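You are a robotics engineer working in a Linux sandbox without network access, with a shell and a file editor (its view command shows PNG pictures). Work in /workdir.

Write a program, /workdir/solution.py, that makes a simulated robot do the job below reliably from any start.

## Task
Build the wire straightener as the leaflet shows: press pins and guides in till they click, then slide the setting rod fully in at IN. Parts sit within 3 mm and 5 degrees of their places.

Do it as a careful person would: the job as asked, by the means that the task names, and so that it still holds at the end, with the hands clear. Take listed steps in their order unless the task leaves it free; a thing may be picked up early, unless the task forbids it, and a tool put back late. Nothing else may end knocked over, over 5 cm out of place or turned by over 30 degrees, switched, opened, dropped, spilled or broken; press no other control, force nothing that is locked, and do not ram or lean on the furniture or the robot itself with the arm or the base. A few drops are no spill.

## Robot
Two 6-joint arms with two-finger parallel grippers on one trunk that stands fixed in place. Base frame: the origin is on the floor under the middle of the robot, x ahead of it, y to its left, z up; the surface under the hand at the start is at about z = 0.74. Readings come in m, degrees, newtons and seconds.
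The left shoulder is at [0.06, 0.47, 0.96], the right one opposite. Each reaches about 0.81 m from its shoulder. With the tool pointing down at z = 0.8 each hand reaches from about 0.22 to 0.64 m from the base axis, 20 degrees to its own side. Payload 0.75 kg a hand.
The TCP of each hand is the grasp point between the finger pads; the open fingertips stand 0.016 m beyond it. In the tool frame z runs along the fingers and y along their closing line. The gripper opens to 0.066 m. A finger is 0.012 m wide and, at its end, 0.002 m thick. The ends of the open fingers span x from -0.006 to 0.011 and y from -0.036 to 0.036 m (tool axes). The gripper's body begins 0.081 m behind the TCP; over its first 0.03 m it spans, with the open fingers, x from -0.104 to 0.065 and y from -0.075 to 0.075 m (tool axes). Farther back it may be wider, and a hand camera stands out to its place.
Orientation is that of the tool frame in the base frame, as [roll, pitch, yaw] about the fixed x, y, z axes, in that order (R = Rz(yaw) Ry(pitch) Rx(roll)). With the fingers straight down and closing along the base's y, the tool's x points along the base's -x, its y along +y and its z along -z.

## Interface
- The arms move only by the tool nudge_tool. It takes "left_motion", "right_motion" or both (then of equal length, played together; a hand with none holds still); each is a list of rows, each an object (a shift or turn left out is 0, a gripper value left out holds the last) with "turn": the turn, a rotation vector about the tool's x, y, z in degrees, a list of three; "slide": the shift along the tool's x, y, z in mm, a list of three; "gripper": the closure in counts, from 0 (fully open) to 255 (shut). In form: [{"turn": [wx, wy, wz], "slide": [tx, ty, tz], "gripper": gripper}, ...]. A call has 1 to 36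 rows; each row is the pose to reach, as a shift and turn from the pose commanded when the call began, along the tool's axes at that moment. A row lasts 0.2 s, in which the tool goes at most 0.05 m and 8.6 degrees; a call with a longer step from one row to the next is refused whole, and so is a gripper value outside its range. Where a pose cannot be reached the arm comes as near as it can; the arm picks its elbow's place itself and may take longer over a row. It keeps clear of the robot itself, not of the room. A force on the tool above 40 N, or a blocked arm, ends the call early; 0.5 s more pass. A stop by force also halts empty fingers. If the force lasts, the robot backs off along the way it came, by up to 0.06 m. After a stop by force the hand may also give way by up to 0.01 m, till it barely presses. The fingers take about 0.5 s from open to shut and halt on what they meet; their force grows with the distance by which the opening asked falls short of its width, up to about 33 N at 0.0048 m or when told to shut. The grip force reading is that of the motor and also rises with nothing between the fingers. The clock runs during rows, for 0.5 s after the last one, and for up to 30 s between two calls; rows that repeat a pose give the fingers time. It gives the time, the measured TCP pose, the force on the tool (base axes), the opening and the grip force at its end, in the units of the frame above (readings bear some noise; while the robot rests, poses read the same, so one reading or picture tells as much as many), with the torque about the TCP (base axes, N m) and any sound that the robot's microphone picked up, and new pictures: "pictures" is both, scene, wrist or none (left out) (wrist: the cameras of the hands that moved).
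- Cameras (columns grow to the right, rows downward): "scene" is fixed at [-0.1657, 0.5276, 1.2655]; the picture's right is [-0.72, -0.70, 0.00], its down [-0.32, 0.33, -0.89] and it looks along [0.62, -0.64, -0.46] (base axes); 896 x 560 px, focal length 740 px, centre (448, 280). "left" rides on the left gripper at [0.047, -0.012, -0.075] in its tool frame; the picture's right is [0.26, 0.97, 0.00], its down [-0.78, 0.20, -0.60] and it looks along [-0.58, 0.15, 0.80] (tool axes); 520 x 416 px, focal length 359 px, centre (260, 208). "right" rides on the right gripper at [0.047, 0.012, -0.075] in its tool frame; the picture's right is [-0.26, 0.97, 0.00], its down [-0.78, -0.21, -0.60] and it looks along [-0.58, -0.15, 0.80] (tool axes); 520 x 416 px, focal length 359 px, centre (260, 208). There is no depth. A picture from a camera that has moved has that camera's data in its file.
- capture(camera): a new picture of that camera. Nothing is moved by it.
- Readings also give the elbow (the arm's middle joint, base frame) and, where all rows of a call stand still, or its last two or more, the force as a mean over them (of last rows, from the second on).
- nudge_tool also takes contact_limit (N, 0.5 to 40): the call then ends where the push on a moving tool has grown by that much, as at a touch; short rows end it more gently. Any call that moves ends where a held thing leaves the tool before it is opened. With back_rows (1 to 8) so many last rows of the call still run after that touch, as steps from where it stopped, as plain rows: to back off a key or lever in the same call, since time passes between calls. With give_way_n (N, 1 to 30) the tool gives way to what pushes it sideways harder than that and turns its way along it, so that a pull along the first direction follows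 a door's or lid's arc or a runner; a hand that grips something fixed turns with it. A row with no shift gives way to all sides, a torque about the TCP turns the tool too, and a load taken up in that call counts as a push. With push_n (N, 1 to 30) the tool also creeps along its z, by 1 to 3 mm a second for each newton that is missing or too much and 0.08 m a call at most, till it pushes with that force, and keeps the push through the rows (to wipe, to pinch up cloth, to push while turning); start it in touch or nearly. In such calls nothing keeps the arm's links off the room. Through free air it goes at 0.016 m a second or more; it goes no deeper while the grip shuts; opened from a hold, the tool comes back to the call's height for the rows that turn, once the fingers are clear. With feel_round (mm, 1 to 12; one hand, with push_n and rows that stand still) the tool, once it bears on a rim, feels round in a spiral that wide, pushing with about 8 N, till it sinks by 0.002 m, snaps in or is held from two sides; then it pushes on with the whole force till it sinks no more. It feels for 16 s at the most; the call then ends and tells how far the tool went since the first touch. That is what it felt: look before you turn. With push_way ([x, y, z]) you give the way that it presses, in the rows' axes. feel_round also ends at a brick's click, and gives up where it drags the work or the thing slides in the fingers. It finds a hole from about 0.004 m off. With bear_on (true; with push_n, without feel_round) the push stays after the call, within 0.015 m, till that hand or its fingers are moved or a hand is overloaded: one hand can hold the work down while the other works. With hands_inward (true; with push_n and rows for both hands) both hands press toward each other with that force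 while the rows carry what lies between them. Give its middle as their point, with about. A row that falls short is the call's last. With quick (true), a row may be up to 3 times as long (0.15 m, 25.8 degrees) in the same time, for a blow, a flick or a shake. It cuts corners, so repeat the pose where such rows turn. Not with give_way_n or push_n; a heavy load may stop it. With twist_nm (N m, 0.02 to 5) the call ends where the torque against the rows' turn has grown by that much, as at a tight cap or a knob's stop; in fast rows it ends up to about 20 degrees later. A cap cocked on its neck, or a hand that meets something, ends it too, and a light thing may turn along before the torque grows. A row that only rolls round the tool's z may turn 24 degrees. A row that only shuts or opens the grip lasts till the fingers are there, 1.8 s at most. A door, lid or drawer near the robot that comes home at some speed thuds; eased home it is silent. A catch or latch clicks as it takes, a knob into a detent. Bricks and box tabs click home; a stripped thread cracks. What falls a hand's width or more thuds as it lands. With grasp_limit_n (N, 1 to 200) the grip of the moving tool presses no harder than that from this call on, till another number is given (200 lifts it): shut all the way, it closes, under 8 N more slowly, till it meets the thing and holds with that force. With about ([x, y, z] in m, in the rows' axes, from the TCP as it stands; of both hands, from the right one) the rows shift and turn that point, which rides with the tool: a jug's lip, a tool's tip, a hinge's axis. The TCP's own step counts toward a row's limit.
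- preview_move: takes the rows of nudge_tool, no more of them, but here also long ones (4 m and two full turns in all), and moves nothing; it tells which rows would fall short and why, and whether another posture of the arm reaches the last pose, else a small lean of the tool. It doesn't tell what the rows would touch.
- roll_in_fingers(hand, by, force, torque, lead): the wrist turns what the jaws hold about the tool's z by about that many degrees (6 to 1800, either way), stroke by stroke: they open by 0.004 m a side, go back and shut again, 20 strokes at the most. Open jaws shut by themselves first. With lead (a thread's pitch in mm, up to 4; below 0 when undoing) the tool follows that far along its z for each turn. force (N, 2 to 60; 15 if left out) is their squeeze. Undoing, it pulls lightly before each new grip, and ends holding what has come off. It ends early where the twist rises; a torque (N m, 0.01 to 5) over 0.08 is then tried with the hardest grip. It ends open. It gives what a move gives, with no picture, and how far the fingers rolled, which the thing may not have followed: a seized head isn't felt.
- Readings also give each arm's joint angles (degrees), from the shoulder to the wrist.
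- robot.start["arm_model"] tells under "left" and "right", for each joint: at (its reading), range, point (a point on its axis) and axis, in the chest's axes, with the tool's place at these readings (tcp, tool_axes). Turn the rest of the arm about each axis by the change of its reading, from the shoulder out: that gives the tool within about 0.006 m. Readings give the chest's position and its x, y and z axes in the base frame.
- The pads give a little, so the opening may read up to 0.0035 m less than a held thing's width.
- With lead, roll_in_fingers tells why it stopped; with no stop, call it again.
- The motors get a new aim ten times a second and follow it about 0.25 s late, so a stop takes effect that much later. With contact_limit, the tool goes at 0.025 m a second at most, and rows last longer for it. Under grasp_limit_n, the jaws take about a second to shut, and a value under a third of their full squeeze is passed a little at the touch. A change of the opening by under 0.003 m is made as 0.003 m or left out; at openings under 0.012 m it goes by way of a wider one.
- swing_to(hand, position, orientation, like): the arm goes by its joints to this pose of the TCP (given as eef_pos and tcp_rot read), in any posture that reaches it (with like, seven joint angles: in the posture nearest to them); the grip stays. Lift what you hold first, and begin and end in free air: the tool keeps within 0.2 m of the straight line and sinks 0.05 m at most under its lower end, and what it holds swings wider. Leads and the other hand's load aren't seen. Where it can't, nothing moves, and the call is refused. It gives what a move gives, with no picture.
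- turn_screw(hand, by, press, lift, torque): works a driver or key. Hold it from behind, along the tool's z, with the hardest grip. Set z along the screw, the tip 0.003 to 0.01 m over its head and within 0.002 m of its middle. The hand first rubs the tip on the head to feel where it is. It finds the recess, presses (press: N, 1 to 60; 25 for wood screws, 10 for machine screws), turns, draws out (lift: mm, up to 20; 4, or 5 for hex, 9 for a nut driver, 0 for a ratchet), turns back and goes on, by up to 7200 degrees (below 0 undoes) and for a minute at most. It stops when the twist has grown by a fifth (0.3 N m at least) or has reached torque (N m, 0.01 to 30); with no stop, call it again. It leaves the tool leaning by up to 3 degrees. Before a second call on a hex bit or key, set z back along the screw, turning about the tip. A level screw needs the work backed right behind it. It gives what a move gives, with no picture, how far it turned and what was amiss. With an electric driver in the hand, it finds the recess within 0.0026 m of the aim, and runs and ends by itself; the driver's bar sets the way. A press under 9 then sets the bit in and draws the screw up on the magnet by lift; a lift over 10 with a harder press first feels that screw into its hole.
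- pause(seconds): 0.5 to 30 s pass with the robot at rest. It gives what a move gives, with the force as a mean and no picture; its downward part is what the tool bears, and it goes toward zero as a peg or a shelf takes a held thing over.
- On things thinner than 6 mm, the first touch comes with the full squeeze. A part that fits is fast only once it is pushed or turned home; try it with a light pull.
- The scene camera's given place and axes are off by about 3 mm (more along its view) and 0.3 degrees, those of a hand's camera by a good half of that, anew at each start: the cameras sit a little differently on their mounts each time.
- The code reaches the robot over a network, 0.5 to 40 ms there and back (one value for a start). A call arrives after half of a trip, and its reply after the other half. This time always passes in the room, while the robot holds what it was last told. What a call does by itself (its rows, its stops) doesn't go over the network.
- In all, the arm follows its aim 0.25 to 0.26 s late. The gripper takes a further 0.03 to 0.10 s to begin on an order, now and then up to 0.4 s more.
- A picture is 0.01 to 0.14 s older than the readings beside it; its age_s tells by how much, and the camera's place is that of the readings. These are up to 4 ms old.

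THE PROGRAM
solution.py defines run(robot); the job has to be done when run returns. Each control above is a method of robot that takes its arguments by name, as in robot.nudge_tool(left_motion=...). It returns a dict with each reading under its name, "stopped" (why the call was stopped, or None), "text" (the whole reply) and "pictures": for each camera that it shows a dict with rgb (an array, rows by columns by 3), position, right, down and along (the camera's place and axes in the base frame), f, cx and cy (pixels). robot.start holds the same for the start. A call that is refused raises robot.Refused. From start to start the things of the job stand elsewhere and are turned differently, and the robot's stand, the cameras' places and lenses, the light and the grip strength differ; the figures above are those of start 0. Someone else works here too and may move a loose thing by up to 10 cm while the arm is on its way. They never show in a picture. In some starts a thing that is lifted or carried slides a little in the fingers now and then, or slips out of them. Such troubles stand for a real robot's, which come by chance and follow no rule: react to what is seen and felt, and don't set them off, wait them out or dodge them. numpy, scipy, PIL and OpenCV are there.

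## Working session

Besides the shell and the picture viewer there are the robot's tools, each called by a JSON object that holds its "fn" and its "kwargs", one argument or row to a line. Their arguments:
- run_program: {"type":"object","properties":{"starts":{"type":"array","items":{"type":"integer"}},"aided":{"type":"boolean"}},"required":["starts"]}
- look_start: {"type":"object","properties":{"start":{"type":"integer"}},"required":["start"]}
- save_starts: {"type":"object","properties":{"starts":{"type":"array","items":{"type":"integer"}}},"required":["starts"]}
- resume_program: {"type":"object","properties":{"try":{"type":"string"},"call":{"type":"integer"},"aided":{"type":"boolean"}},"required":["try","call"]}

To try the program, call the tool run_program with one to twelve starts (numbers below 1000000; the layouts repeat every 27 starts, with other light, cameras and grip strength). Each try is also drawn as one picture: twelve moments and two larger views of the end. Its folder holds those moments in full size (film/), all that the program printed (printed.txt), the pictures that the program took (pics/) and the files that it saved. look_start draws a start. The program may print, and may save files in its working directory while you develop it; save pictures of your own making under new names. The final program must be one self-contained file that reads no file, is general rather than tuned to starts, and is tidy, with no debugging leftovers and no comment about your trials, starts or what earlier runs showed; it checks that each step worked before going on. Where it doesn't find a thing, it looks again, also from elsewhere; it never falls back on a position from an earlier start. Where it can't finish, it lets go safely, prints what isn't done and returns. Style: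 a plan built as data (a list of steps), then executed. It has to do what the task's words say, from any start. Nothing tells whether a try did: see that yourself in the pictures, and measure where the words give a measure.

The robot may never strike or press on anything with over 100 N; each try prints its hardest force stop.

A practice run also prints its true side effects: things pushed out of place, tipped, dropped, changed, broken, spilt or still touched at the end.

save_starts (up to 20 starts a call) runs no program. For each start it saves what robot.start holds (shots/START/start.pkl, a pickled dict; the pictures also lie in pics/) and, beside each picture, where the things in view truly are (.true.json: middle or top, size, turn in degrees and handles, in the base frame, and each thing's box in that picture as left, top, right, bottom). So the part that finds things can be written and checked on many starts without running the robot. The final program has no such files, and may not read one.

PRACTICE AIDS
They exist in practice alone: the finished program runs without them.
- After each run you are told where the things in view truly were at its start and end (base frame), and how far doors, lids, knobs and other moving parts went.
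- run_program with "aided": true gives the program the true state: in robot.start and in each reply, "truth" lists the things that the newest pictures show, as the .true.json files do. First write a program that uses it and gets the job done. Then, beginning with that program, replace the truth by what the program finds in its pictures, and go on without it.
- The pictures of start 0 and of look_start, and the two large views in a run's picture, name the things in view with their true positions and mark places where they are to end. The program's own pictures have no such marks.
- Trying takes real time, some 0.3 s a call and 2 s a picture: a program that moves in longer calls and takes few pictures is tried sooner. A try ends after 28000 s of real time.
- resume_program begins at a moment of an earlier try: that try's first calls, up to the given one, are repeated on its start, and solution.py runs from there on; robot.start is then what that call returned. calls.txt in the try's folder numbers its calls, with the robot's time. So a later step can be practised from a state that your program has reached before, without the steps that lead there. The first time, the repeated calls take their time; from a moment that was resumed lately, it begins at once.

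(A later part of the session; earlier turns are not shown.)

```bash
cd /workdir; cat src/d_*.py src/e_*.py src/f_*.py
```

```text
# ------------------------------------------------------------------ calibration

TRAY_TOP = BENCH + 16.0
TRAY_SIZES = ((150.0, 66.0), (124.0, 66.0))
PIN_SOCKETS = [(62.0 * i, 33.0 * j) for i, j in ((0.5, 1), (-0.5, 1), (-1.5, 1), (-0.5, -1), (-1.5, -1))]
TRAY_MARKS = (
    np.vstack([circle(60 * i, 33 * j, 0, 19.23 if (i % 2 == 0) == (j > 0) else 10.18, 24)
               for i in range(-2, 3) for j in (-1, 1)]),
    np.vstack([circle(x, y, 0, 13.2, 24) for x, y in PIN_SOCKETS]
              + [rectangle(62 * i, 33 * j, 0, 11.3, 8.25, 4) for i, j in ((1.5, 1), (0.5, -1))]))


def find_trays(views):
    """Places (x, y, yaw) of the two kit trays from their marks, or None."""
    plan = Plan((200.0, 750.0), (-560.0, 560.0), 2.5, 170.0)
    plane = plan.points(TRAY_TOP)
    lines = np.max([sample(view.marks, view.project(plane)) for view in views], 0)
    lines = blur(np.minimum(lines, 0.4), 1.0)
    lines -= blur(lines, 3.5)
    matches = [plan.match(lines, marks[::2], np.arange(-40.0, 40.1, 2.0)) for marks in TRAY_MARKS]
    if min(score for score, _ in matches) < 0.015:
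        return None
    return np.array([place for _, place in matches])


class Calibration:
    """Fits joint zeros, arm feet, camera mounts and tray places to sightings of the marks."""

    SPREAD = np.concatenate([ERROR_SPREAD, ERROR_SPREAD, [3, 3, 3, 0.3, 0.3, 0.3], [4, 4, 2] * 2])

    def __init__(self, arms, scene_pose, trays):
        self.arms, self.given_scene, self.rough_trays = arms, scene_pose, trays
        self.values = np.zeros(len(self.SPREAD))
        self.covariance = np.diag(self.SPREAD ** 2.0)
        self.sightings = {}

    def tray_poses(self, values=None):
        values = self.values if values is None else values
        places = self.rough_trays + values[..., 42:].reshape(values.shape[:-1] + (2, 3))
        return flat_pose(places[..., 0], places[..., 1], TRAY_TOP, places[..., 2])

    def scene_pose(self, values=None):
        return self.given_scene @ twist((self.values if values is None else values)[..., 36:42])

    def camera(self, view, values):
        if view.arm is None:
            return self.scene_pose(values)
        first = 18 * self.arms.index(view.arm)
        return view.arm.camera(view.joints, values[..., first:first + 18])

    def mark_points(self, values):
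        trays = self.tray_poses(values)
        pairs = [posed(trays[..., k, :, :], marks) for k, marks in enumerate(TRAY_MARKS)]
        return tuple(np.concatenate(arrays, -2) for arrays in zip(*pairs))

    def sight(self, view, values, reach):
        """The marks found within `reach` pixels of where these values put them."""
        pixels, normals = view.normals(*self.mark_points(values), self.camera(view, values))
        offsets = np.arange(-reach, reach + 0.1, 0.5)
        profiles = sample(view.marks, pixels[:, None] + offsets[:, None] * normals[:, None])
        offset, height = crest(cv2.GaussianBlur(profiles, (7, 1), 1.5), offsets)
        found = height > 0.15
        return found, (pixels + offset[:, None] * normals)[found], normals[found]

    def misfit(self, sightings, values):
        points = self.mark_points(values)[0]
        return np.concatenate([
            ((view.project(points[..., found, :], self.camera(view, values)) - pixels) * normals).sum(-1)
            for view, (found, pixels, normals) in sightings.items()], -1)

    def add(self, view):
        """Finds the marks in a new picture, within what is still uncertain, and refits."""
        root = 2.0 * np.linalg.cholesky(self.covariance)
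        draws = np.random.default_rng(0).normal(size=(1500, len(self.values))) * 0.6
        draws[:300] *= np.linspace(0, 1, 300)[:, None]
        guesses = self.values + draws @ root.T
        points = self.mark_points(self.values)[0][::2]
        scores = sample(blur(view.marks, 3.0), view.project(points, self.camera(view, guesses))).sum(1)
        best, sighting = 40, None
        for draw in draws[np.argsort(-scores)[:4]]:
            for reach in (10, 6, 3, 2.5):
                seen = {view: self.sight(view, self.values + root @ draw, reach)}
                draw, _, misfit = solve(lambda rows: self.misfit(seen, self.values + rows @ root.T),
                                        np.ones(len(draw)), draw, reach / 5, 2)
            if (abs(misfit) < 0.5).sum() > best:
                best, sighting = (abs(misfit) < 0.5).sum(), seen
                start = self.values + root @ draw
        if sighting is not None:
            self.sightings.update(sighting)
            self.refit(start, 2)
        return sighting is not None

    def refit(self, start, rounds):
        self.values, self.covariance, misfit = solve(
            lambda rows: self.misfit(self.sightings, rows), self.SPREAD, start, 0.5, rounds)
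        for k, arm in enumerate(self.arms):
            arm.errors = self.values[18 * k:18 * k + 18]
        return misfit

    def polish(self, views):
        """Sights all pictures anew with the fitted values and gives them their true poses."""
        self.sightings = {view: self.sight(view, self.values, 2.5) for view in views}
        misfit = self.refit(self.values, 4)
        for view in views:
            view.pose = self.camera(view, self.values)
        return np.median(abs(misfit))



# ------------------------------------------------------------------ the things on the bench

def edged(edges, first, second, chamfer=0.0):
    """Edges with the normals of the two faces that meet there and the width of their chamfer."""
    columns = [np.broadcast_to(column, (len(edges), 3)) for column in (first, second)]
    return np.hstack([edges, *columns, np.full((len(edges), 1), chamfer)])


def rim(radius, z, side, end, chamfer=0.0, count=24):
    """A round edge between a wall (facing out: 1, in: -1) and an end (up: 1, down: -1)."""
    edges = circle(0, 0, z, radius, count)
    return edged(edges, side * edges[:, :3] * [1, 1, 0] / radius, end * UP, chamfer)


def drawn(edges, normal=UP):
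    """Edges that lie within one face."""
    return edged(edges, normal, normal)


def block(half, step, chamfer=0.0):
    """The twelve edges of a block about the origin."""
    axes, edges = np.eye(3), []
    for k in range(3):
        along, count = axes[k] * (half[k] - chamfer), max(2, round(2 * half[k] / step))
        for i, j in zip(*combinations((1, -1), (1, -1))):
            first, second = i * axes[k - 1], j * axes[k - 2]
            middle = (first + second) * half
            edges.append(edged(line(middle - along, middle + along, count), first, second, chamfer))
    return np.vstack(edges)


def placed(pose, edges):
    result = edges.copy()
    result[:, :3] = carry(pose, edges[:, :3])
    result[:, 3:12] = (edges[:, 3:12].reshape(-1, 3) @ pose[:3, :3].T).reshape(-1, 9)
    return result


@dataclass(eq=False)
class Model:
    """What a kind of thing looks like and what room it takes."""
    name: str
    solids: list
    edges: np.ndarray
    barrels: tuple = ()   # radius, two heights and point count of each round wall about z
    paints: tuple = ()
    rests: tuple = ()     # ways to lie on a level top: height, tilt, roll, and the yaw that repeats it
    support: float = 0.5  # from which a fit to it counts
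    bore: tuple = ()      # radius and half length of a bore along z

    @cached_property
    def shape(self):
        return Shape(np.vstack([solid.corners for solid in self.solids]), self.solids)

    @cached_property
    def core(self):
        """Points just inside the material."""
        return (self.edges[:, :3] - 1.5 * (self.edges[:, 6:9] + self.edges[:, 9:12]))[::3]

    @cached_property
    def leanings(self):
        """Ways to lean on something, given like the rests."""
        tilts = {"pin": (35, 50, 65, 95, 110, 125, 145), "guide": range(22, 180, 22), "rod": (82, 94, 100)}
        return [(-carry(turn(Y, tilt) @ turn(Z, roll), self.shape.points)[:, Z].min(), tilt, roll, 360)
                for tilt in tilts.get(self.name, (15, 30, 45, 60, 75))
                for roll in ((0, 45, 90, 135) if self.name == "guide" else (0,))]

    def outline(self, eye):
        """Points and tangents of the edges that an eye in the model's frame sees."""
        corners, tangents, first, second = (self.edges[:, k:k + 3] for k in (0, 3, 6, 9))
        chamfer, rays = self.edges[:, 12], unit(eye - corners)
        on_first, on_second = (rays * first).sum(-1), (rays * second).sum(-1)
        on_chamfer = 0.7 * (on_first + on_second)
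        single = chamfer * on_chamfer < 0.004 * length(eye - corners)
        middle = np.where((on_first > 0) & (on_second > 0), 0.5, (on_first > 0) == (on_chamfer > 0))
        edges = []
        for share, chosen in ((middle[:, None], single & (np.maximum(on_first, on_second) > 0.12)),
                              (0.0, ~single), (1.0, ~single)):
            points = corners - chamfer[:, None] * (share * first + (1 - share) * second)
            edges.append(np.hstack([points, tangents, corners])[chosen])
        for radius, low, high, count in self.barrels:
            if length(eye[:2]) > radius + 0.2 * abs(eye[Z]):
                for side in (1, -1):
                    angle = np.arctan2(eye[Y], eye[X]) + side * np.arccos(radius / length(eye[:2]))
                    x, y = radius * np.cos(angle), radius * np.sin(angle)
                    contour = line((x, y, low), (x, y, high), count)
                    edges.append(np.hstack([contour, contour[:, :3]]))
        edges = np.vstack(edges)
        for solid in self.solids:
            edges = edges[~solid.hides(eye, edges[:, 6:], -0.3)]
        return np.vstack([edges[:, :6], self.far_rim(eye)]) if self.bore else edges[:, :6]

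    def far_rim(self, eye):
        """What the eye sees of the bore's far end by looking through it."""
        radius, half = self.bore
        far = circle(0, 0, -np.sign(eye[Z]) * half, radius, 20)
        near = far[:, :3] + (eye - far[:, :3]) * 2 * half / (abs(eye[Z]) + half)
        return far[length(near[:, :2]) < radius - 0.4]


def blocks(name, extents, step):
    """A model made of boxes."""
    edges = [placed(shift(*np.mean(extent, 1)), block(np.diff(extent)[:, 0] / 2, step)) for extent in extents]
    return Model(name, [box(*extent) for extent in extents], np.vstack(edges))


BUSH = Model("bush", [drum(8, (-10, 10))],
             np.vstack([rim(radius, 10 * end, side, end, chamfer, count) for end in (1, -1)
                        for radius, side, chamfer, count in ((8, 1, 0.75, 24), (5.15, -1, 0.7, 16))]),
             ((8, -9, 9, 8),), ("bronze", "orange"), ((10, 0, 0, 1), (8, 90, 0, 180)), 0.55, (5.15, 9.3))
ROLLER = Model("roller", [drum(17, (-7.5, 7.5), 24)],
               np.vstack([rim(radius, 7.5 * end, side, end, chamfer, count) for end in (1, -1)
                          for radius, side, chamfer, count in ((17, 1, 0.45, 36), (8.2, -1, 0.75, 20))]),
               ((17, 4, 7, 2), (17, -7, -4, 2)), ("plain",), ((7.5, 0, 0, 1), (17, 90, 0, 180)), 0.6, (8.2, 6.75))
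PIN = Model("pin", [drum(11, (10, 20)), drum(5, (-20, 10), 10)],
            np.vstack([rim(10.8, 20, 1, 1, 0.6, 28), rim(10.8, 10, 1, -1, 0.5, 28), rim(5, -20, 1, -1, 1.0, 12)]),
            ((10.8, 10.5, 19, 4), (5, -16, 9, 11)), ("plain",), ((8.8, 79, 0, 360), (8, 0, 0, 1), (20, 180, 0, 1)))
WIRE_HEIGHT = 4.4
GUIDE = Model("guide", [box((-6, 6), (-8.8, 8.8), (-13.2, 13.2))],
              np.vstack([block(np.array([6, 8.8, 13.2]), 2.6)] + [
                  placed(shift(x=6 * side, z=WIRE_HEIGHT) @ turn(Y, 90 * side), drawn(circle(0, 0, 0, 5.3, 24)))
                  for side in (1, -1)] + [
                  placed(turn(Z, yaw), drawn(line((x, -y, -4.5), (x, y, -4.5), 9), (1.0, 0.0, 0.0)))
                  for yaw, x, y in ((0, 6, 8.8), (90, 8.8, 6), (180, 6, 8.8), (270, 8.8, 6))]), (), ("brass",),
              ((6, 90, 0, 360), (13.2, 0, 0, 180), (8.8, 90, 90, 360), (13.2, 180, 0, 180)))
ROD_TIP = 193.0
ROD = Model("rod", [drum(6.5, (-15, 15))] + [drum(2, zs, 6) for zs in pairwise(np.linspace(-ROD_TIP, -15, 9))],
            np.vstack([rim(6.4, 15, 1, 1, 0.8, 20), rim(6.4, -15, 1, -1, 0.8, 20)]),
            ((6.4, -14, 14, 10), (2, -186, -16, 30)), ("red",), ((6.5, 88.5, 0, 360),), 0.45)

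ROW = 17.25
HOLES = [(-50.0, ROW), (-25.0, -ROW), (0.0, ROW), (25.0, -ROW), (50.0, ROW)]
SLOTS = (-79.0, 79.0)
BED_TOP = BENCH + 22.0
BED = Model("bed", [box((-90, 90), (-36, 36), (-22, 0))],
            np.vstack([placed(shift(z=-11), block(np.array([90, 36, 11]), 7.0, 0.5))]
                      + [drawn(circle(x, y, 0, 9.0, 20)) for x, y in HOLES]
                      + [drawn(rectangle(x, 0, 0, 7.1, 10.1, 3.5)) for x in SLOTS]), (), ("orange", "bronze"))
TRAYS = [blocks("tray", [((-x, x), (-y, y), (-16, 0))], 10.0) for x, y in TRAY_SIZES]
STAND = blocks("stand", [((-72, 72), (-24, 24), (0, 8)), ((53, 62), (-12, 12), (8, 32)),
                         ((-62, -53), (-12, 12), (8, 32))], 5.0)
STAND.paints = ("blue",)

# The bench from its near left corner, with the next station's tray, parts and leaflet.
STATION = blocks("station", [((50, 350), (-785, -653), (0, 16))], 14.0)
STATION.edges = np.vstack([STATION.edges, drawn(line((0, 0, 0), (420, 0, 0), 30)),
                           drawn(line((0, 0, 0), (0, -700, 0), 45))])
STATION.solids += [box((0, 900), (-1500, 0), (-200, 0)), box((58, 342), (-1100, -663), (16, 48)),
                   box((295, 350), (-778, -728), (16, 155)), box((385, 600), (-1200, -685), (0, 270))]
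LEAFLET = Model("leaflet",
                [Solid([[x, y, z] for y in (-210, 210) for x, z in ((0, 0), (0, 4.5), (146, 262.5), (200, 0))])],
                placed(shift(z=4.5) @ turn(Y, 29.5), drawn(np.vstack(
                    [line((0, -210, 0), (0, 210, 0), 30)]
                    + [line((0, y, 0), (0, y, 150), 20) for y in (-210, 210)]), (-1.0, 0.0, 0.0))))


@dataclass(eq=False)
class Thing:
    model: Model
    pose: np.ndarray

    @property
    def place(self):
        return place_of(self.pose)

    @property
    def solids(self):
        return [solid.at(self.pose) for solid in self.model.solids]


@dataclass
class Assembly:
    """Things that stand fixed to each other and are fitted to pictures as one."""
    members: list

    def outline(self, eye):
        solids = [(thing, solid) for thing in self.members for solid in thing.solids]
        edges = []
        for thing in self.members:
            own = np.hstack(posed(thing.pose, thing.model.outline(carry(invert(thing.pose), eye[None])[0])))
            for owner, solid in solids:
                if owner is not thing:
                    own = own[~solid.hides(eye, own[:, :3], -0.3)]
            edges.append(own)
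        return np.vstack(edges)


def sighted(model, pose, view, others):
    """The model's edges that a view shows, in the model's frame."""
    edges = model.outline(carry(invert(pose), view.eye[None])[0])
    return edges[view.shows(carry(pose, edges[:, :3]), others)]


def agreement(view, poses, edges, slack):
    """How well the picture's edges run within `slack` mm of a model's, summed for each pose."""
    scale = view.focal / length(view.eye - place_of(poses[0]))
    return view.agreement(*view.normals(*posed(poses, edges)), slack * scale).sum(-1)


@dataclass
class Fit:
    pose: np.ndarray
    support: float   # the share of the edges in view that were found
    count: int       # how many edge points were in view

    @property
    def merit(self):
        return (self.support - 0.3) * np.sqrt(self.count)


def fit(model, pose, views, spread, others=(), axes=None, draws=0):
    """The pose near a given one at which the model's edges lie on those of the pictures.

    `spread` tells how far the pose may be off, along and about `axes` (the base axes if left out).
    """
    pivot = shift(*place_of(pose))
    if axes is not None:
        pivot[:3, :3] = axes[:3, :3]
    spread = np.maximum(spread, 1e-3)
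    known = {}

    def poses(rows):
        return pivot @ twist(rows) @ invert(pivot) @ pose

    def edges_at(x):
        if not known or abs((x - known["at"]) * [1, 1, 1, 0.5, 0.5, 0.5]).max() > 1.5:
            edges = {view: sighted(model, poses(x), view, others) for view in views}
            known.update(at=x, edges={view: seen for view, seen in edges.items() if len(seen) >= 6})
        return known["edges"]

    def misfit(rows):
        moves = poses(rows)
        return np.concatenate([((view.project(carry(moves, points)) - pixels) * normals).sum(-1)
                               for view, points, pixels, normals in matches], -1)

    starts = np.zeros((1, 6))
    edges = edges_at(starts[0])
    if not edges:
        return Fit(pose, 0.0, 0)
    if draws:
        noise = np.random.default_rng(0).normal(size=(draws, 6))
        noise[0] = 0.0
        for narrowing, kept in ((1.0, 6), (0.35, 4), (0.12, 2)):
            guesses = (starts[:, None] + narrowing * spread * noise[:draws // len(starts)]).reshape(-1, 6)
            scores = sum(agreement(view, poses(guesses), seen[::1 + len(seen) // 50], 0.5 * narrowing * spread[:3].max())
                         for view, seen in edges.items())
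            starts = guesses[np.argsort(-scores)[:kept]]
            edges = edges_at(starts[0]) or edges
    best = Fit(pose, 0.0, 0)
    for x in starts:
        for reach in (4.0, 2.5, 1.5):
            edges = edges_at(x)
            matches = []
            for view, seen in edges.items():
                pixels, normals = view.normals(*posed(poses(x), seen))
                offset, clarity = view.edge_search(pixels, normals, reach)
                found = clarity > 0.25
                matches.append((view, seen[found, :3], (pixels + offset[:, None] * normals)[found], normals[found]))
            if not matches:
                break
            x, _, left = solve(misfit, spread, x, 0.3 + reach / 4, 2)
        else:
            count = sum(map(len, edges.values()))
            support = np.exp(-0.5 * left ** 2).sum() / count
            if support > best.support:
                best = Fit(poses(x), support, count)
    return best


def fit_part(model, pose, views, spread, others=(), axes=None, draws=0):
    """Like `fit`, and tries a guide end for end as well."""
    found = fit(model, pose, views, spread, others, axes, draws)
    if model is GUIDE:
        flipped = fit(model, found.pose @ turn(X, 180), views, spread, others, axes)
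        return flipped if flipped.merit > found.merit + 0.2 else found
    return found


# ------------------------------------------------------------------ motion

REST = np.array([0.0, 1.0, 0.35, 0.0, 0.1, 0.0])       # a joint rests this far past its command
DRAG = np.array([0.13, 0.8, 0.35, 0.22, 0.22, 0.25])   # and trails by this much when it moves
STIFFNESS = np.array([1.5, 4.7, 5.0, 0.175, 2.0, 0.18])    # N m per degree
MOST_TRIM = np.maximum(1.5 / STIFFNESS, 0.5)
ROW_SHIFT, ROW_TURN, CALL_ROWS = 48.0, 8.3, 36


def strides(poses):
    """The share of the longest allowed row that each step between poses takes."""
    steps = untwist(invert(poses[:-1]) @ poses[1:])
    return np.maximum(length(steps[:, :3]) / ROW_SHIFT, length(steps[:, 3:]) / ROW_TURN)


def resampled(path, places):
    """Postures at fractional places along a list of postures."""
    return np.stack([np.interp(places, np.arange(len(path)), column) for column in np.transpose(path)], -1)


def densely(path, count=12):
    return resampled(path, np.linspace(0, len(path) - 1, count * (len(path) - 1) + 1))


class Rig:
    """The robot's controls, driven by joint angles with their sag and friction allowed for."""

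    def __init__(self, robot):
        self.robot = robot
        self.arms = [Arm(hand, robot.start) for hand in ("left", "right")]
        self.working = self.arms[0]   # the arm that moved last
        self.clicks = 0
        self.note(robot.start)

    def note(self, reply):
        self.reply = reply
        self.clicks += "snap" in reply.get("text", "")
        for arm in self.arms:
            arm.joints = arm.nominal_joints(read_pose(reply, arm.hand))
            arm.opening = 1000.0 * reply[arm.hand + "_gripper_width"]
        return reply

    def call(self, control, **arguments):
        try:
            return self.note(control(**arguments))
        except self.robot.Refused as refusal:
            raise Setback(str(refusal)) from refusal

    def swing(self, arm, q):
        """Goes through free air to a posture, which also makes the command known again."""
        pose = arm.nominal(q - REST)
        angles = Rotation.from_matrix(pose[:3, :3]).as_euler("xyz", degrees=True)
        self.call(self.robot.swing_to, hand=arm.hand, position=(place_of(pose) / 1000.0).tolist(),
                  orientation=angles.tolist(), like=np.insert(q - REST, 2, 0.0).tolist())
        arm.command, arm.sure = q - REST, True

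    def play(self, arm, commands, opening=None, picture=False):
        """Sends joint commands, one to a row."""
        self.working = arm
        for first in range(0, len(commands), CALL_ROWS):
            chunk = commands[first:first + CALL_ROWS]
            steps = untwist(invert(arm.nominal(arm.command)) @ arm.nominal(chunk))
            rows = [{"slide": step[:3].tolist(), "turn": step[3:].tolist()} for step in steps]
            if opening is not None:
                for row in rows:
                    row["gripper"] = int(round(255 * np.clip(1 - opening / OPEN, 0, 1)))
            pictures = "wrist" if picture and first + CALL_ROWS >= len(commands) else "none"
            reply = self.call(self.robot.nudge_tool, pictures=pictures, **{arm.hand + "_motion": rows})
            if reply["stopped"] or "out of reach" in reply["text"]:
                arm.command, arm.sure = arm.joints.copy(), False
                raise Setback(reply["stopped"] or "the %s arm fell short" % arm.hand)
            arm.command = chunk[-1].copy()
        return reply

    def steer(self, arm, commands, pace=1.0, rests=0, **options):
        """Plays a way of joint commands, starting and ending gently."""
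        if np.isnan(commands).any():
            raise Setback("out of reach")
        way = densely(np.vstack([arm.command, commands]), 8)
        along = np.concatenate([[0], np.cumsum(strides(arm.nominal(way)) + 1e-6)])
        count = int(np.ceil(along[-1] / (0.95 * pace) + 0.8))
        speeds = np.minimum(1.0, 0.6 * np.minimum(np.arange(count) + 1, count - np.arange(count)))
        places = np.interp(np.cumsum(speeds) / speeds.sum() * along[-1], along, np.arange(len(way)))
        return self.play(arm, resampled(way, np.append(places, [len(way)] * rests)), **options)

    def follow(self, arm, path, trim=0.0, **options):
        """Moves along a list of postures."""
        way = densely(np.vstack([arm.joints, path]), 4)
        direction = np.clip(np.diff(way, axis=0) * 4 / 0.3, -1, 1)
        return self.steer(arm, way[1:] - REST + DRAG * direction + trim, **options)

    def glide(self, arm, pose, pace=0.3, **options):
        """Moves the tool along a straight line."""
        start = arm.tool()
        path = arm.joints_for(start @ twist(np.linspace(0.25, 1, 4)[:, None] * untwist(invert(start) @ pose)))
        return self.follow(arm, path, pace=pace, **options)

    def track(self, arm, poses, trim=0.0):
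        """Glides from pose to pose, making up on each leg for what the last one missed; gives that trim."""
        for pose in poses:
            self.glide(arm, pose, 0.15, trim=trim)
            trim = np.clip(trim + 0.6 * (arm.joints_for(pose) - arm.joints), -MOST_TRIM, MOST_TRIM)
            log('    track', (invert(pose) @ arm.tool() @ shift(3, 0, 10))[:3, 3] - [3, 0, 10], trim, self.reply[arm.hand + '_ft_force'])  #DBG
        return trim

    def creep(self, arm, change):
        """Turns joints by small angles, first taking up the play that their friction leaves."""
        lag, edge = arm.joints - arm.command - REST, -DRAG * np.sign(change)
        step = np.where(lag * edge > 0, change, change + lag - 0.7 * edge)
        self.steer(arm, arm.command + np.where(change == 0, 0.0, step))

    def settle(self, arm, pose, point, tolerance, rounds=4):
        """Corrects till a point of the tool is within a tolerance of its goal; gives the miss in tool axes."""
        for left in range(rounds, -1, -1):
            miss = carry(invert(pose), arm.point(point)[None])[0] - point
            log('    settle', miss)  #DBG
            if not left or (abs(miss) < tolerance).all() or length(miss) > 9.0:
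                return miss
            change = arm.joints_for(pose) - arm.joints
            self.creep(arm, change * (abs(change) * np.maximum(length(arm.speeds(point).T), 0.5) > 0.4))

    def aim(self, arm, pose, point, tolerance=0.6):
        """Brings a point of the tool just over its goal, onto the arc along which the shoulder lowers it."""
        for _ in range(10):
            speeds = arm.speeds(point)
            arc = speeds[:, 1] / speeds[Z, 1]
            miss = carry(pose, point[None])[0] - arm.point(point)
            level, aside = (speeds - np.outer(arc, speeds[Z]))[:2], (miss - arc * miss[Z])[:2]
            askew = length(untwist(pose @ invert(arm.tool()))[3:])
            log('    aim', aside, '%.1f %.1f' % (miss[Z], askew))  #DBG
            change = np.zeros(6)
            if length(aside) > 2.5 or askew > 1.5 or not -6.0 < miss[Z] < -1.2:
                change = arm.joints_for(pose) - arm.joints
                change[1] += 3.5 / speeds[Z, 1]
            elif length(aside) > tolerance:
                effort = np.array([3, 0, 3, 1, 1])
                pair = min(([3, 4], [0, 4], [2, 3], [0, 2]),
                           key=lambda pair: length(np.linalg.lstsq(level[:, pair], aside)[0] * effort[pair]))
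                change[pair] = np.linalg.lstsq(level[:, pair], aside)[0]
            else:
                return
            self.creep(arm, change * (abs(change) * np.maximum(length(speeds.T), 1.0) > 0.25))

    def sink(self, arm, point, height):
        """Lowers a point of the tool by the shoulder alone, till it is down to a height or bears lightly."""
        command = arm.joints - REST
        command[1] = max(command[1], arm.command[1])
        for _ in range(12):
            self.play(arm, command + np.outer([0.11, 0.22], np.eye(6)[1]))
            command = arm.command
            log('    sink %.1f lag %.2f' % (arm.point(point)[Z] - height, command[1] + REST[1] - DRAG[1] - arm.joints[1]), self.reply[arm.hand + '_ft_force'])  #DBG
            if arm.point(point)[Z] < height or command[1] + REST[1] - DRAG[1] - arm.joints[1] > 0.2:
                break

    def push(self, arm, pose, point, force):
        """Presses down with a point of the tool, which is held up at about the given pose."""
        q, lower = arm.joints_for(moved(pose, np.outer([0, -8], UP)))
        torques = -force * arm.speeds(point)[Z] * np.degrees(0.001)
        self.steer(arm, q - REST + torques / STIFFNESS + 0.8 * DRAG * np.clip((lower - q) / 0.4, -1, 1), pace=0.2)

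    def bear_down(self, arm, pose, point, depth, forces):
        """Takes a point of the tool straight down from a pose, harder as it stalls; gives how far it sank.

        Ends at the depth, at a click, or where the point slides off to one side.
        """
        start, clicks, forces = carry(pose, point[None])[0], self.clicks, list(forces)
        gone = arm.point(point) - start
        while forces and 0.5 - gone[Z] < depth and length(gone[:2]) < 6.0 and self.clicks == clicks:
            self.push(arm, moved(pose, max(gone[Z] - 3.0, -depth) * UP), point, forces[0])
            before, gone = gone, arm.point(point) - start
            log('    bear', forces[0], gone, self.reply[arm.hand + '_ft_force'])  #DBG
            if before[Z] - gone[Z] < 0.8:
                forces.pop(0)
        return -gone[Z]

    def relax(self, arm):
        """Takes the strain out of the joints, so that the hand stays put when it lets go."""
        self.steer(arm, arm.joints - REST + 0.3 * DRAG * np.eye(6)[1])

    def grip(self, arm, opening):
        """Opens or shuts the fingers and waits for them."""
        if abs(arm.opening - opening) > 1.5:
            self.play(arm, arm.command[None], opening)

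    def capture(self, camera):
        reply = self.robot.capture(camera=camera)
        self.clicks += "snap" in reply.get("text", "")
        return reply

    def hand_view(self, arm, reply=None):
        """The picture of a hand's camera, from a reply or taken anew."""
        reply = reply or self.capture(arm.hand)
        return self.framed(View(reply["pictures"][arm.hand], arm.camera(), arm))

    def scene_view(self, pose, reply=None):
        reply = reply or self.capture("scene")
        return self.framed(View(reply["pictures"]["scene"], pose))

    def framed(self, view):
        for arm in self.arms:
            solids = arm.solids()
            view.blockers += solids[:4] if arm is view.arm else solids
        return view
```

```bash
cd /workdir; cat src/g_*.py src/h_*.py src/k_*.py
```

```text
# ------------------------------------------------------------------ ways and viewpoints

CRUISE = BENCH + 50.0
PARKED = np.array([8.0, -8.0, 108.0, 0.0, 80.0, 0.0])


def raised(arm, q, lift):
    """The posture with the tool higher and a little nearer to the shoulder."""
    pose = arm.tool(q)
    inward = unit((arm.shoulder - place_of(pose)) * [1, 1, 0])
    return arm.joints_for(moved(pose, lift * (UP + 0.3 * inward)))


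def route(arm, goal, obstacles, opening, load=None):
    """Postures that lead to the goal through free air, or None."""
    def gaps(postures):
        poses = arm.tool(postures)
        gap = arm.gaps(poses, opening, obstacles)
        return gap if load is None else np.minimum(gap, load.gaps(poses, obstacles))

    first, last = np.minimum(gaps(np.array([arm.joints, goal])), 15.0) - 1.0
    middle = (arm.joints + goal) / 2
    for lift in (0, 25, 60, 100, 150):
        for bent in (False, True):
            ends = [raised(arm, q, lift) for q in (arm.joints, goal)]
            path = np.array([ends[0], *([raised(arm, middle, 1.5 * lift + 30)] if bent else []), ends[1], goal])
            if (arm.leeway(path[:-1]) > -4).all():
                way = densely(np.vstack([arm.joints, path]))
                poses = arm.tool(way)
                travelled = np.concatenate([[0], np.cumsum(strides(poses))]) * ROW_SHIFT
                needed = np.minimum(14.0, np.minimum(first + 0.15 * travelled,
                                                     last + 0.15 * (travelled[-1] - travelled)))
                if (gaps(way) >= needed).all() and arm.can_take(way, -5.0).all():
                    return path if lift or bent else path[-1:]
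    return None


def viewpoints(arm, target, distance, obstacles, elevations=(45, 60, 75)):
    """Postures from which the hand's camera looks at a point."""
    azimuth, elevation, roll = combinations(np.arange(0, 360, 20), elevations, np.arange(0, 360, 20))
    cameras = shift(*target) @ turn(Z, azimuth) @ turn(Y, 90 + elevation) @ turn(Z, roll) @ shift(z=-distance)
    tools = cameras @ invert(arm.lens())
    q = arm.joints_for(tools)
    fine = arm.can_take(q, 4.0)
    fine[fine] = arm.gaps(tools[fine], OPEN, obstacles) > 12.0
    return q[fine]


# ------------------------------------------------------------------ finding things

TRUNK = box((-200, 183), (-700, 700), (600, 858))   # the robot keeps its hands out of here
KIT = {ROD: 1, BUSH: 5, GUIDE: 2, ROLLER: 5, PIN: 5}
LYING, LEANING = (1.5, 1.5, 0.3, 0.7, 0.7, 4), (1.5, 1.5, 1.5, 7, 7, 5)   # spreads about a first guess


def best_views(views, point, others, count):
    """The nearest, steepest views that show a point."""
    probes = point + lattice((-8, 8), (-8, 8), (4,))
    views = sorted(views, key=lambda view: length(view.eye - point) / view.focal / (0.6 + unit(view.eye - point)[Z]))
    return list(islice((view for view in views if view.shows(probes, others).sum() >= 3), count))


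@cache
def sketch(model, direction):
    """Some of a small model's edges as seen from a direction, and how many each stands for."""
    edges = model.outline(250.0 * unit(np.array(direction, float)))
    thinning = 1 + len(edges) // 40
    return edges[::thinning], thinning


def scan(model, poses, offsets, views, slack):
    """How well the model's edges agree with the views at each pose, shifted by each offset."""
    total, count = 0.0, 0
    middle = place_of(poses).mean(0)
    for view in views:
        eyes = carry(invert(poses), view.eye[None])[:, 0]
        sketches = [sketch(model, tuple(direction)) for direction in np.rint(6 * unit(eyes))]
        points, tangents = map(np.vstack, zip(*(posed(pose, edges) for pose, (edges, _) in zip(poses, sketches))))
        pixels, normals = (array.astype(np.float32) for array in view.normals(points, tangents))
        shifts = (view.project(middle + offsets) - view.project(middle[None])).astype(np.float32)
        sizes, weights = np.array([(len(edges), thinning) for edges, thinning in sketches]).T
        scores = view.agreement(pixels + shifts[:, None], normals, slack * view.focal / length(view.eye - middle))
        total += np.add.reduceat(scores, np.cumsum(sizes) - sizes, axis=1) * weights
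        count += sizes * weights
    return ((total - 0.1 * count) / np.sqrt(count)).T


def painted(seen, model):
    """How much the paints seen in several views are a model's; other foreign ones count a little."""
    worth = np.array([0] + [1.0 if paint in model.paints else 0.0 if paint in ("bench", "blue") else 0.25
                            for paint in PAINTS], np.float32)
    return worth[seen].sum(0) / ((seen > 0).sum(0, np.float32) + 1.0)


def square(reach, step):
    steps = np.arange(-(reach // step), reach // step + 1) * step
    return lattice(steps, steps, [0])


class Scene:
    """What stands and lies where."""

    def __init__(self, trays):
        self.trays = [Thing(model, pose) for model, pose in zip(TRAYS, trays)]
        self.middle = place_of(trays).mean(0) * [1, 1, 0] + BENCH * UP
        self.station = self.leaflet = self.stand = self.bed = None
        self.loose = []
        self.fitted = {}   # seat -> the part that stands in it

    def work(self):
        """The bed with what stands in it."""
        return [self.bed, *self.fitted.values()]

    def things(self):
        known = self.trays + [self.station, self.leaflet, self.stand] + self.work() + self.loose
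        return [thing for thing in known if thing is not None]

    def assembly(self):
        return Assembly([Thing(thing.model, invert(self.bed.pose) @ thing.pose) for thing in self.work()])

    def move_bed(self, pose):
        """Puts the bed, level on the bench, and its parts at another place on the map."""
        motion = flat_pose(*place_of(pose)[:2], BED_TOP, heading(pose[:3, X])) @ invert(self.bed.pose)
        for thing in self.work():
            thing.pose = motion @ thing.pose

    def forget(self, thing):
        self.loose = [other for other in self.loose if other is not thing]
        self.fitted = {seat: other for seat, other in self.fitted.items() if other is not thing}

    def solids(self, *without):
        return [solid for thing in self.things() if thing not in without for solid in thing.solids] + [TRUNK]

    def near(self, point, reach, *without):
        return [solid for solid in self.solids(*without) if solid.distance(point) < reach]

    def ground(self, points):
        """The height of the top that a part would lie on at each point."""
        heights = np.full(points.shape[:-1], BENCH)
        for thing in self.trays + [self.stand, self.bed]:
            if thing is not None:
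                top = thing.solids[0].corners[:, Z].max()
                over = thing.solids[0].distance(points * [1, 1, 0] + (top - 1) * UP) < 0
                heights[over] = np.maximum(heights[over], top)
        return heights

    def ours(self, points, margin):
        """Which points lie over this station's part of the bench, by a margin."""
        level = points * [1, 1, 0] + BENCH * UP
        x, y, _ = np.moveaxis(carry(invert(self.station.pose), level), -1, 0)
        return ((x > margin) & (x < 500 - margin) & (y < -margin) & (y > -650 + max(margin, 0))
                & (self.leaflet.solids[0].distance(level) > max(margin, 3.0)))

    def find_furniture(self, model, views, offset, reach, yaws):
        """The bench or the leaflet, which stand somewhere about the trays."""
        poses, offsets = flat_pose(*(self.middle + offset), yaws), square(reach, 5.0)
        others = self.solids()
        scores = np.zeros((len(poses), len(offsets)))
        for view in views:
            edges = sighted(model, poses[len(poses) // 2], view, others)[::2]
            for score, pose in zip(scores, poses):
                points, tangents = posed(pose, edges)
                score += view.agreement(view.project(points + offsets[:, None]),
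                                        view.normals(points, tangents)[1], 6.0).sum(-1)
        i, j = np.unravel_index(scores.argmax(), scores.shape)
        found = fit(model, moved(poses[i], offsets[j]), views, (4, 4, 0, 0, 0, 1), others, draws=300)
        return Thing(model, found.pose) if found.support > 0.4 else None

    def find_block(self, model, views, z, looks=None):
        """The bed or the rod's stand, by its paint and by its outline, or that of `looks`."""
        plan = Plan(self.middle[X] + np.array([-170, 170]), self.middle[Y] + np.array([-260, 260]), 4.0, 110.0)
        corners = model.solids[0].corners
        points = plan.points(z + corners[:, Z].max())
        share = painted(np.array([view.paint_at(points) for view in views]), model)
        for tray in self.trays:
            share[tray.solids[0].distance(points * [1, 1, 0] + (BENCH + 8) * UP) < 4] = 0.0
        half = corners.max(0)
        inside = lattice(np.linspace(-1, 1, 15) * (half[X] - 4), np.linspace(-1, 1, 5) * (half[Y] - 4), [0])
        around = rectangle(0, 0, 0, half[X] + 7, half[Y] + 7, 14)[:, :3]
        weights = np.concatenate([np.ones(len(inside)), -np.ones(len(around))])
        _, (x, y, yaw) = plan.match(share, np.vstack([inside, around]), np.arange(0.0, 180.0, 3.0), weights)
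        others = self.near(np.array([x, y, BENCH]), 150.0, self.stand, *self.work())
        views = best_views(views, np.array([x, y, BED_TOP + 10]), others, 6)
        found = max((fit(looks or model, flat_pose(x, y, z, yaw + turned), views, (4, 4, 0, 0, 0, 2), others, draws=400)
                     for turned in (0, 180)), key=lambda found: found.merit)
        return Thing(model, found.pose) if found.support > 0.4 else None

    def find_rod(self, views):
        """Looks for the rod in the forks of its stand."""
        views = best_views(views, self.stand.place + 30.0 * UP, (), 8)
        found = max((fit(ROD, self.stand.pose @ flat_pose(0, 0, 30, yaw) @ shift(x=96) @ turn(Y, 90), views,
                         (6, 0.5, 0.3, 0, 0.1, 0.3), self.stand.solids, self.stand.pose, 300) for yaw in (0, 180)),
                    key=lambda found: found.merit)
        handle = painted(np.array([view.paint_at(carry(found.pose, ROD.core)) for view in views]), ROD)
        if found.support > ROD.support and handle.mean() > 0.4:
            self.loose.append(Thing(ROD, found.pose))

    def missing(self, model):
        return KIT[model] - sum(thing.model is model for thing in self.things())


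class Search:
    """Finds missing parts in the colours that nothing on the map accounts for."""

    def __init__(self, scene, views, middle, reach):
        self.scene, self.views = scene, views
        plan = Plan(middle[X] + np.array([-1, 1]) * min(reach, 280), middle[Y] + np.array([-reach, reach]), 3.0, 0)
        self.floor = plan.points(0.0)
        self.floor[..., Z] = scene.ground(self.floor)
        self.points = self.floor + np.array([6.0, 15.0, 26.0])[:, None, None, None] * UP
        self.open = scene.ours(self.floor, -5.0)
        self.seen = np.array([view.paint_at(self.points) for view in views])
        for view, seen in zip(views, self.seen):
            foreign = seen > PAINT_NUMBERS["blue"]
            behind = self.behind(view, self.points[foreign])
            seen[foreign] *= scene.ours(behind, 2.0) & ~scene.bed.solids[0].hides(view.eye, behind, 1.5)
        for thing in scene.things():
            if thing.model in KIT:
                self.account_for(thing)

    @staticmethod
    def behind(view, points):
        """Where the rays through points meet the bench."""
        return view.eye + (points - view.eye) * (BENCH - view.eye[Z]) / (points - view.eye)[:, Z:]

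    def account_for(self, thing):
        for solid in thing.solids:
            self.open &= solid.distance(self.floor * [1, 1, 0] + solid.centre[Z] * UP) > 4.0
            near = length(self.floor - solid.centre) < solid.radius + 45.0
            for view, seen in zip(self.views, self.seen):
                foreign = near & (seen > PAINT_NUMBERS["blue"])
                if foreign.any():
                    seen[foreign] *= ~solid.hides(view.eye, self.behind(view, self.points[foreign]), 2.5)

    def promise(self, model):
        """How much each place looks like a kind of part; the bed's top is worth a look last."""
        share = np.max([blur(layer, 1.2) for layer in painted(self.seen, model)], 0)
        return np.where(self.floor[..., Z] == BED_TOP, np.maximum(share, 0.22), share) * self.open

    def identify(self, models, point, leaning):
        """The kind and pose of a part near a point that best explain the pictures."""
        others = self.scene.near(point, 70.0)
        views, offsets = best_views(self.views, point, others, 5), square(15, 3.0)
        grounds = np.unique(self.scene.ground(point + square(24, 8.0)))
        guesses = []
        for model in models if views else ():
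            step = np.degrees(4.0 / max(length(model.shape.points).max(), 15.0))
            for (height, tilt, roll, period), ground in product(model.leanings if leaning else model.rests, grounds):
                yaws = np.linspace(0, period, int(np.ceil(period / step)), endpoint=False)
                poses = flat_pose(point[X], point[Y], ground + height, yaws) @ turn(Y, tilt) @ turn(Z, roll)
                scores = scan(model, poses, offsets, views[:3], 2.0)
                i, j = np.unravel_index(scores.argmax(), scores.shape)
                guesses.append((scores[i, j], model, moved(poses[i], offsets[j])))
        guesses.sort(key=lambda guess: -guess[0])
        best = None, Fit(None, 0.0, 0)
        for score, model, pose in guesses[:3 + leaning]:
            if score > max(0.8 * guesses[0][0], 1.0):
                found = fit_part(model, pose, views, LEANING if leaning else LYING, others, draws=120 + 200 * leaning)
                colour = painted(np.array([view.paint_at(carry(found.pose, model.core)) for view in views]), model)
                if found.count > 60 and colour.mean() > 0.2 and found.merit > best[1].merit:
                    best = model, found
        return best

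    def adopt(self, model, pose):
        rivals = [solid for thing in self.scene.things() if thing.model in KIT for solid in thing.solids]
        if self.scene.missing(model) > 0 and all(solid.distance(place_of(pose)) > 3.0 for solid in rivals):
            self.scene.loose.append(Thing(model, pose))
            self.account_for(self.scene.loose[-1])
            return True
        return False

    def run(self, patience=25):
        """Puts what it finds on the map, trying the most promising places first."""
        doubtful, promises = [], {}
        while len(doubtful) < patience:
            promises = promises or {model: self.promise(model) for model in KIT if self.scene.missing(model)}
            if not promises:
                break
            promise = np.max(list(promises.values()), 0) * self.open
            cell = np.unravel_index(promise.argmax(), promise.shape)
            if promise[cell] < 0.2:
                break
            point = self.floor[cell] + 10.0 * UP
            self.open &= length(self.floor - self.floor[cell]) > 14.0
            models = [model for model in promises if promises[model][cell] > 0.6 * promise[cell]]
            model, found = self.identify(models, point, False)
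            if promise[cell] > 0.55 and (model is None or found.support < model.support + 0.15):
                other, leaning = self.identify(models, point, True)
                if leaning.support > found.support + 0.07:
                    model, found = other, leaning
            log('   search',point,'%.2f'%promise[cell],model and model.name,'%.2f %d'%(found.support,found.count))  #DBG
            if model and found.support > model.support + 0.05 and self.adopt(model, found.pose):
                promises = {}
            else:
                doubtful.append((model, found))
        for model, found in sorted(doubtful, key=lambda pair: -pair[1].merit):
            if model and found.support > model.support:
                self.adopt(model, found.pose)


# ------------------------------------------------------------------ looking about

SURVEY = ((-110, 250), (10, 270), (130, 240), (140, 110), (130, -10),
          (20, 60), (10, 170), (-110, 120), (-110, -10), (30, -80))   # ahead of and aside from the middle


class Explorer:
    """Moves the arms through free air, and makes and mends the map."""

    def __init__(self, robot):
        self.rig = Rig(robot)
        self.arms = self.rig.arms
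        self.scene = self.calibration = None
        self.tints = {}
        self.unmapped = []   # room to keep out of while there is no map

    def other(self, arm):
        return self.arms[arm is self.arms[0]]

    def obstacles(self, arm, *without):
        return (self.unmapped or self.scene.solids(*without)) + self.other(arm).solids()

    def travel(self, arm, goal, load=None, **options):
        """Goes to a posture by a free way, if need be by way of the parking posture."""
        obstacles = self.obstacles(arm)
        if not arm.sure:
            q, c = arm.joints, arm.command  #DBG
            self.rig.swing(arm, arm.joints)
            log('    RESYNC lag', 10 * (q - c), 'moved', 10 * (arm.joints - q))  #DBG
        path = route(arm, goal, obstacles, arm.opening, load)
        if path is None:
            home = route(arm, PARKED, obstacles, arm.opening, load)
            if home is not None:
                self.rig.follow(arm, home)
                path = route(arm, goal, obstacles, arm.opening, load)
        if path is None:
            raise Setback("no free way for the %s arm" % arm.hand)
        return self.rig.follow(arm, path, **options)

    def park(self, arm):
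        if abs(arm.joints - PARKED).max() > 5.0:
            self.travel(arm, PARKED)

    def look(self, arm, reply=None):
        view = self.rig.hand_view(arm, reply)
        view.tint = self.tints.get(arm, view.tint)
        return view

    def look_at(self, arm, target, distance, earlier=()):
        """A picture of a place, from a posture unlike the earlier ones; None if there is none."""
        q = viewpoints(arm, target, distance, self.obstacles(arm))
        if not len(q):
            return None
        worth = -2.0 * arm.camera(q)[:, Z, Z] - abs(q - arm.joints).max(1) / 120.0
        unlike = [length(q[:, 3:] - view.joints[3:]) for view in earlier if view.arm is arm]
        worth += np.min(unlike + [np.full(len(q), 70.0)], 0) / 60.0
        for goal in q[np.argsort(-worth)[:5]]:
            if route(arm, goal, self.obstacles(arm), OPEN) is not None:
                return self.look(arm, self.travel(arm, goal, picture=True, rests=1))
        return None

    def tour(self, middle):
        """Pictures of the whole bench from both hands."""
        views = []
        for arm in self.arms:
            self.park(self.other(arm))
            self.rig.grip(arm, OPEN)
            for ahead, aside in SURVEY:
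                view = self.look_at(arm, middle + [ahead, -arm.sign * aside, 10.0], 260.0, views)
                views += [view] if view else []
            self.park(arm)
        return views

    def survey(self):
        """Calibrates on the trays and maps the bench."""
        start = self.rig.robot.start
        camera = given_camera(start["pictures"]["scene"])
        views = [self.rig.scene_view(camera, start)] + [self.look(arm, start) for arm in self.arms]
        for aside in (0.0, -25.0, 15.0):
            for arm in self.arms:
                self.rig.swing(arm, PARKED + [aside, 0, 0, 0, 0, 0])
            views.append(self.rig.scene_view(camera))
            trays = find_trays([view for view in views if view.arm is None])
            if trays is not None:
                break
        else:
            raise Setback("the kit trays are not to be seen")
        x, y, _ = middle = np.append(trays[:, :2].mean(0), BENCH)
        self.unmapped = [box((0, 1200), (-1200, 1200), (600, BENCH + 80)),
                         box((x + 190, 1200), (-1200, 1200), (BENCH, 1050)),
                         box((x - 110, 1200), (-1200, y - 330), (BENCH, BENCH + 150))]
        views += self.tour(middle)
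        self.calibration = Calibration(self.arms, camera, trays)
        used = [view for view in views if self.calibration.add(view)]
        if self.calibration.polish(views) > 0.4 or min(
                sum(view.arm is arm for view in used) for arm in self.arms) < 4:
            raise Setback("the cameras could not be calibrated")
        self.scene = Scene(self.calibration.tray_poses())
        self.map_bench(views)
        self.unmapped = []

    def map_bench(self, views):
        scene = self.scene
        bare = scene.middle + lattice(np.arange(-160, 170, 12), np.arange(-110, 111, 12), [0])
        for camera in {view.arm for view in views}:
            hues = np.vstack([sample(view.hues, view.project(bare[view.shows(bare)]) / 2)
                              for view in views if view.arm is camera])
            tint = np.median(hues, 0)
            for _ in range(3):
                tint = np.median(hues[(abs(hues - tint) < [0.15, 0.04]).all(-1)], 0)
            self.tints[camera] = tint
        for view in views:
            view.forget()
            view.tint = self.tints[view.arm]
        scene.station = scene.find_furniture(STATION, views, (-190, 305, 0), 55, np.arange(-3, 3.1, 1))
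        scene.leaflet = scene.find_furniture(LEAFLET, views, (200, 0, 0), 110, np.arange(-9, 9.1, 1.5))
        scene.bed = scene.find_block(BED, views, BED_TOP)
        scene.stand = scene.find_block(STAND, views, BENCH)
        if None in (scene.station, scene.leaflet, scene.bed, scene.stand):
            raise Setback("the bench, the leaflet, the bed or the rod's stand is not to be seen")
        scene.find_rod(views)
        Search(scene, views, scene.middle, 400.0).run()
```

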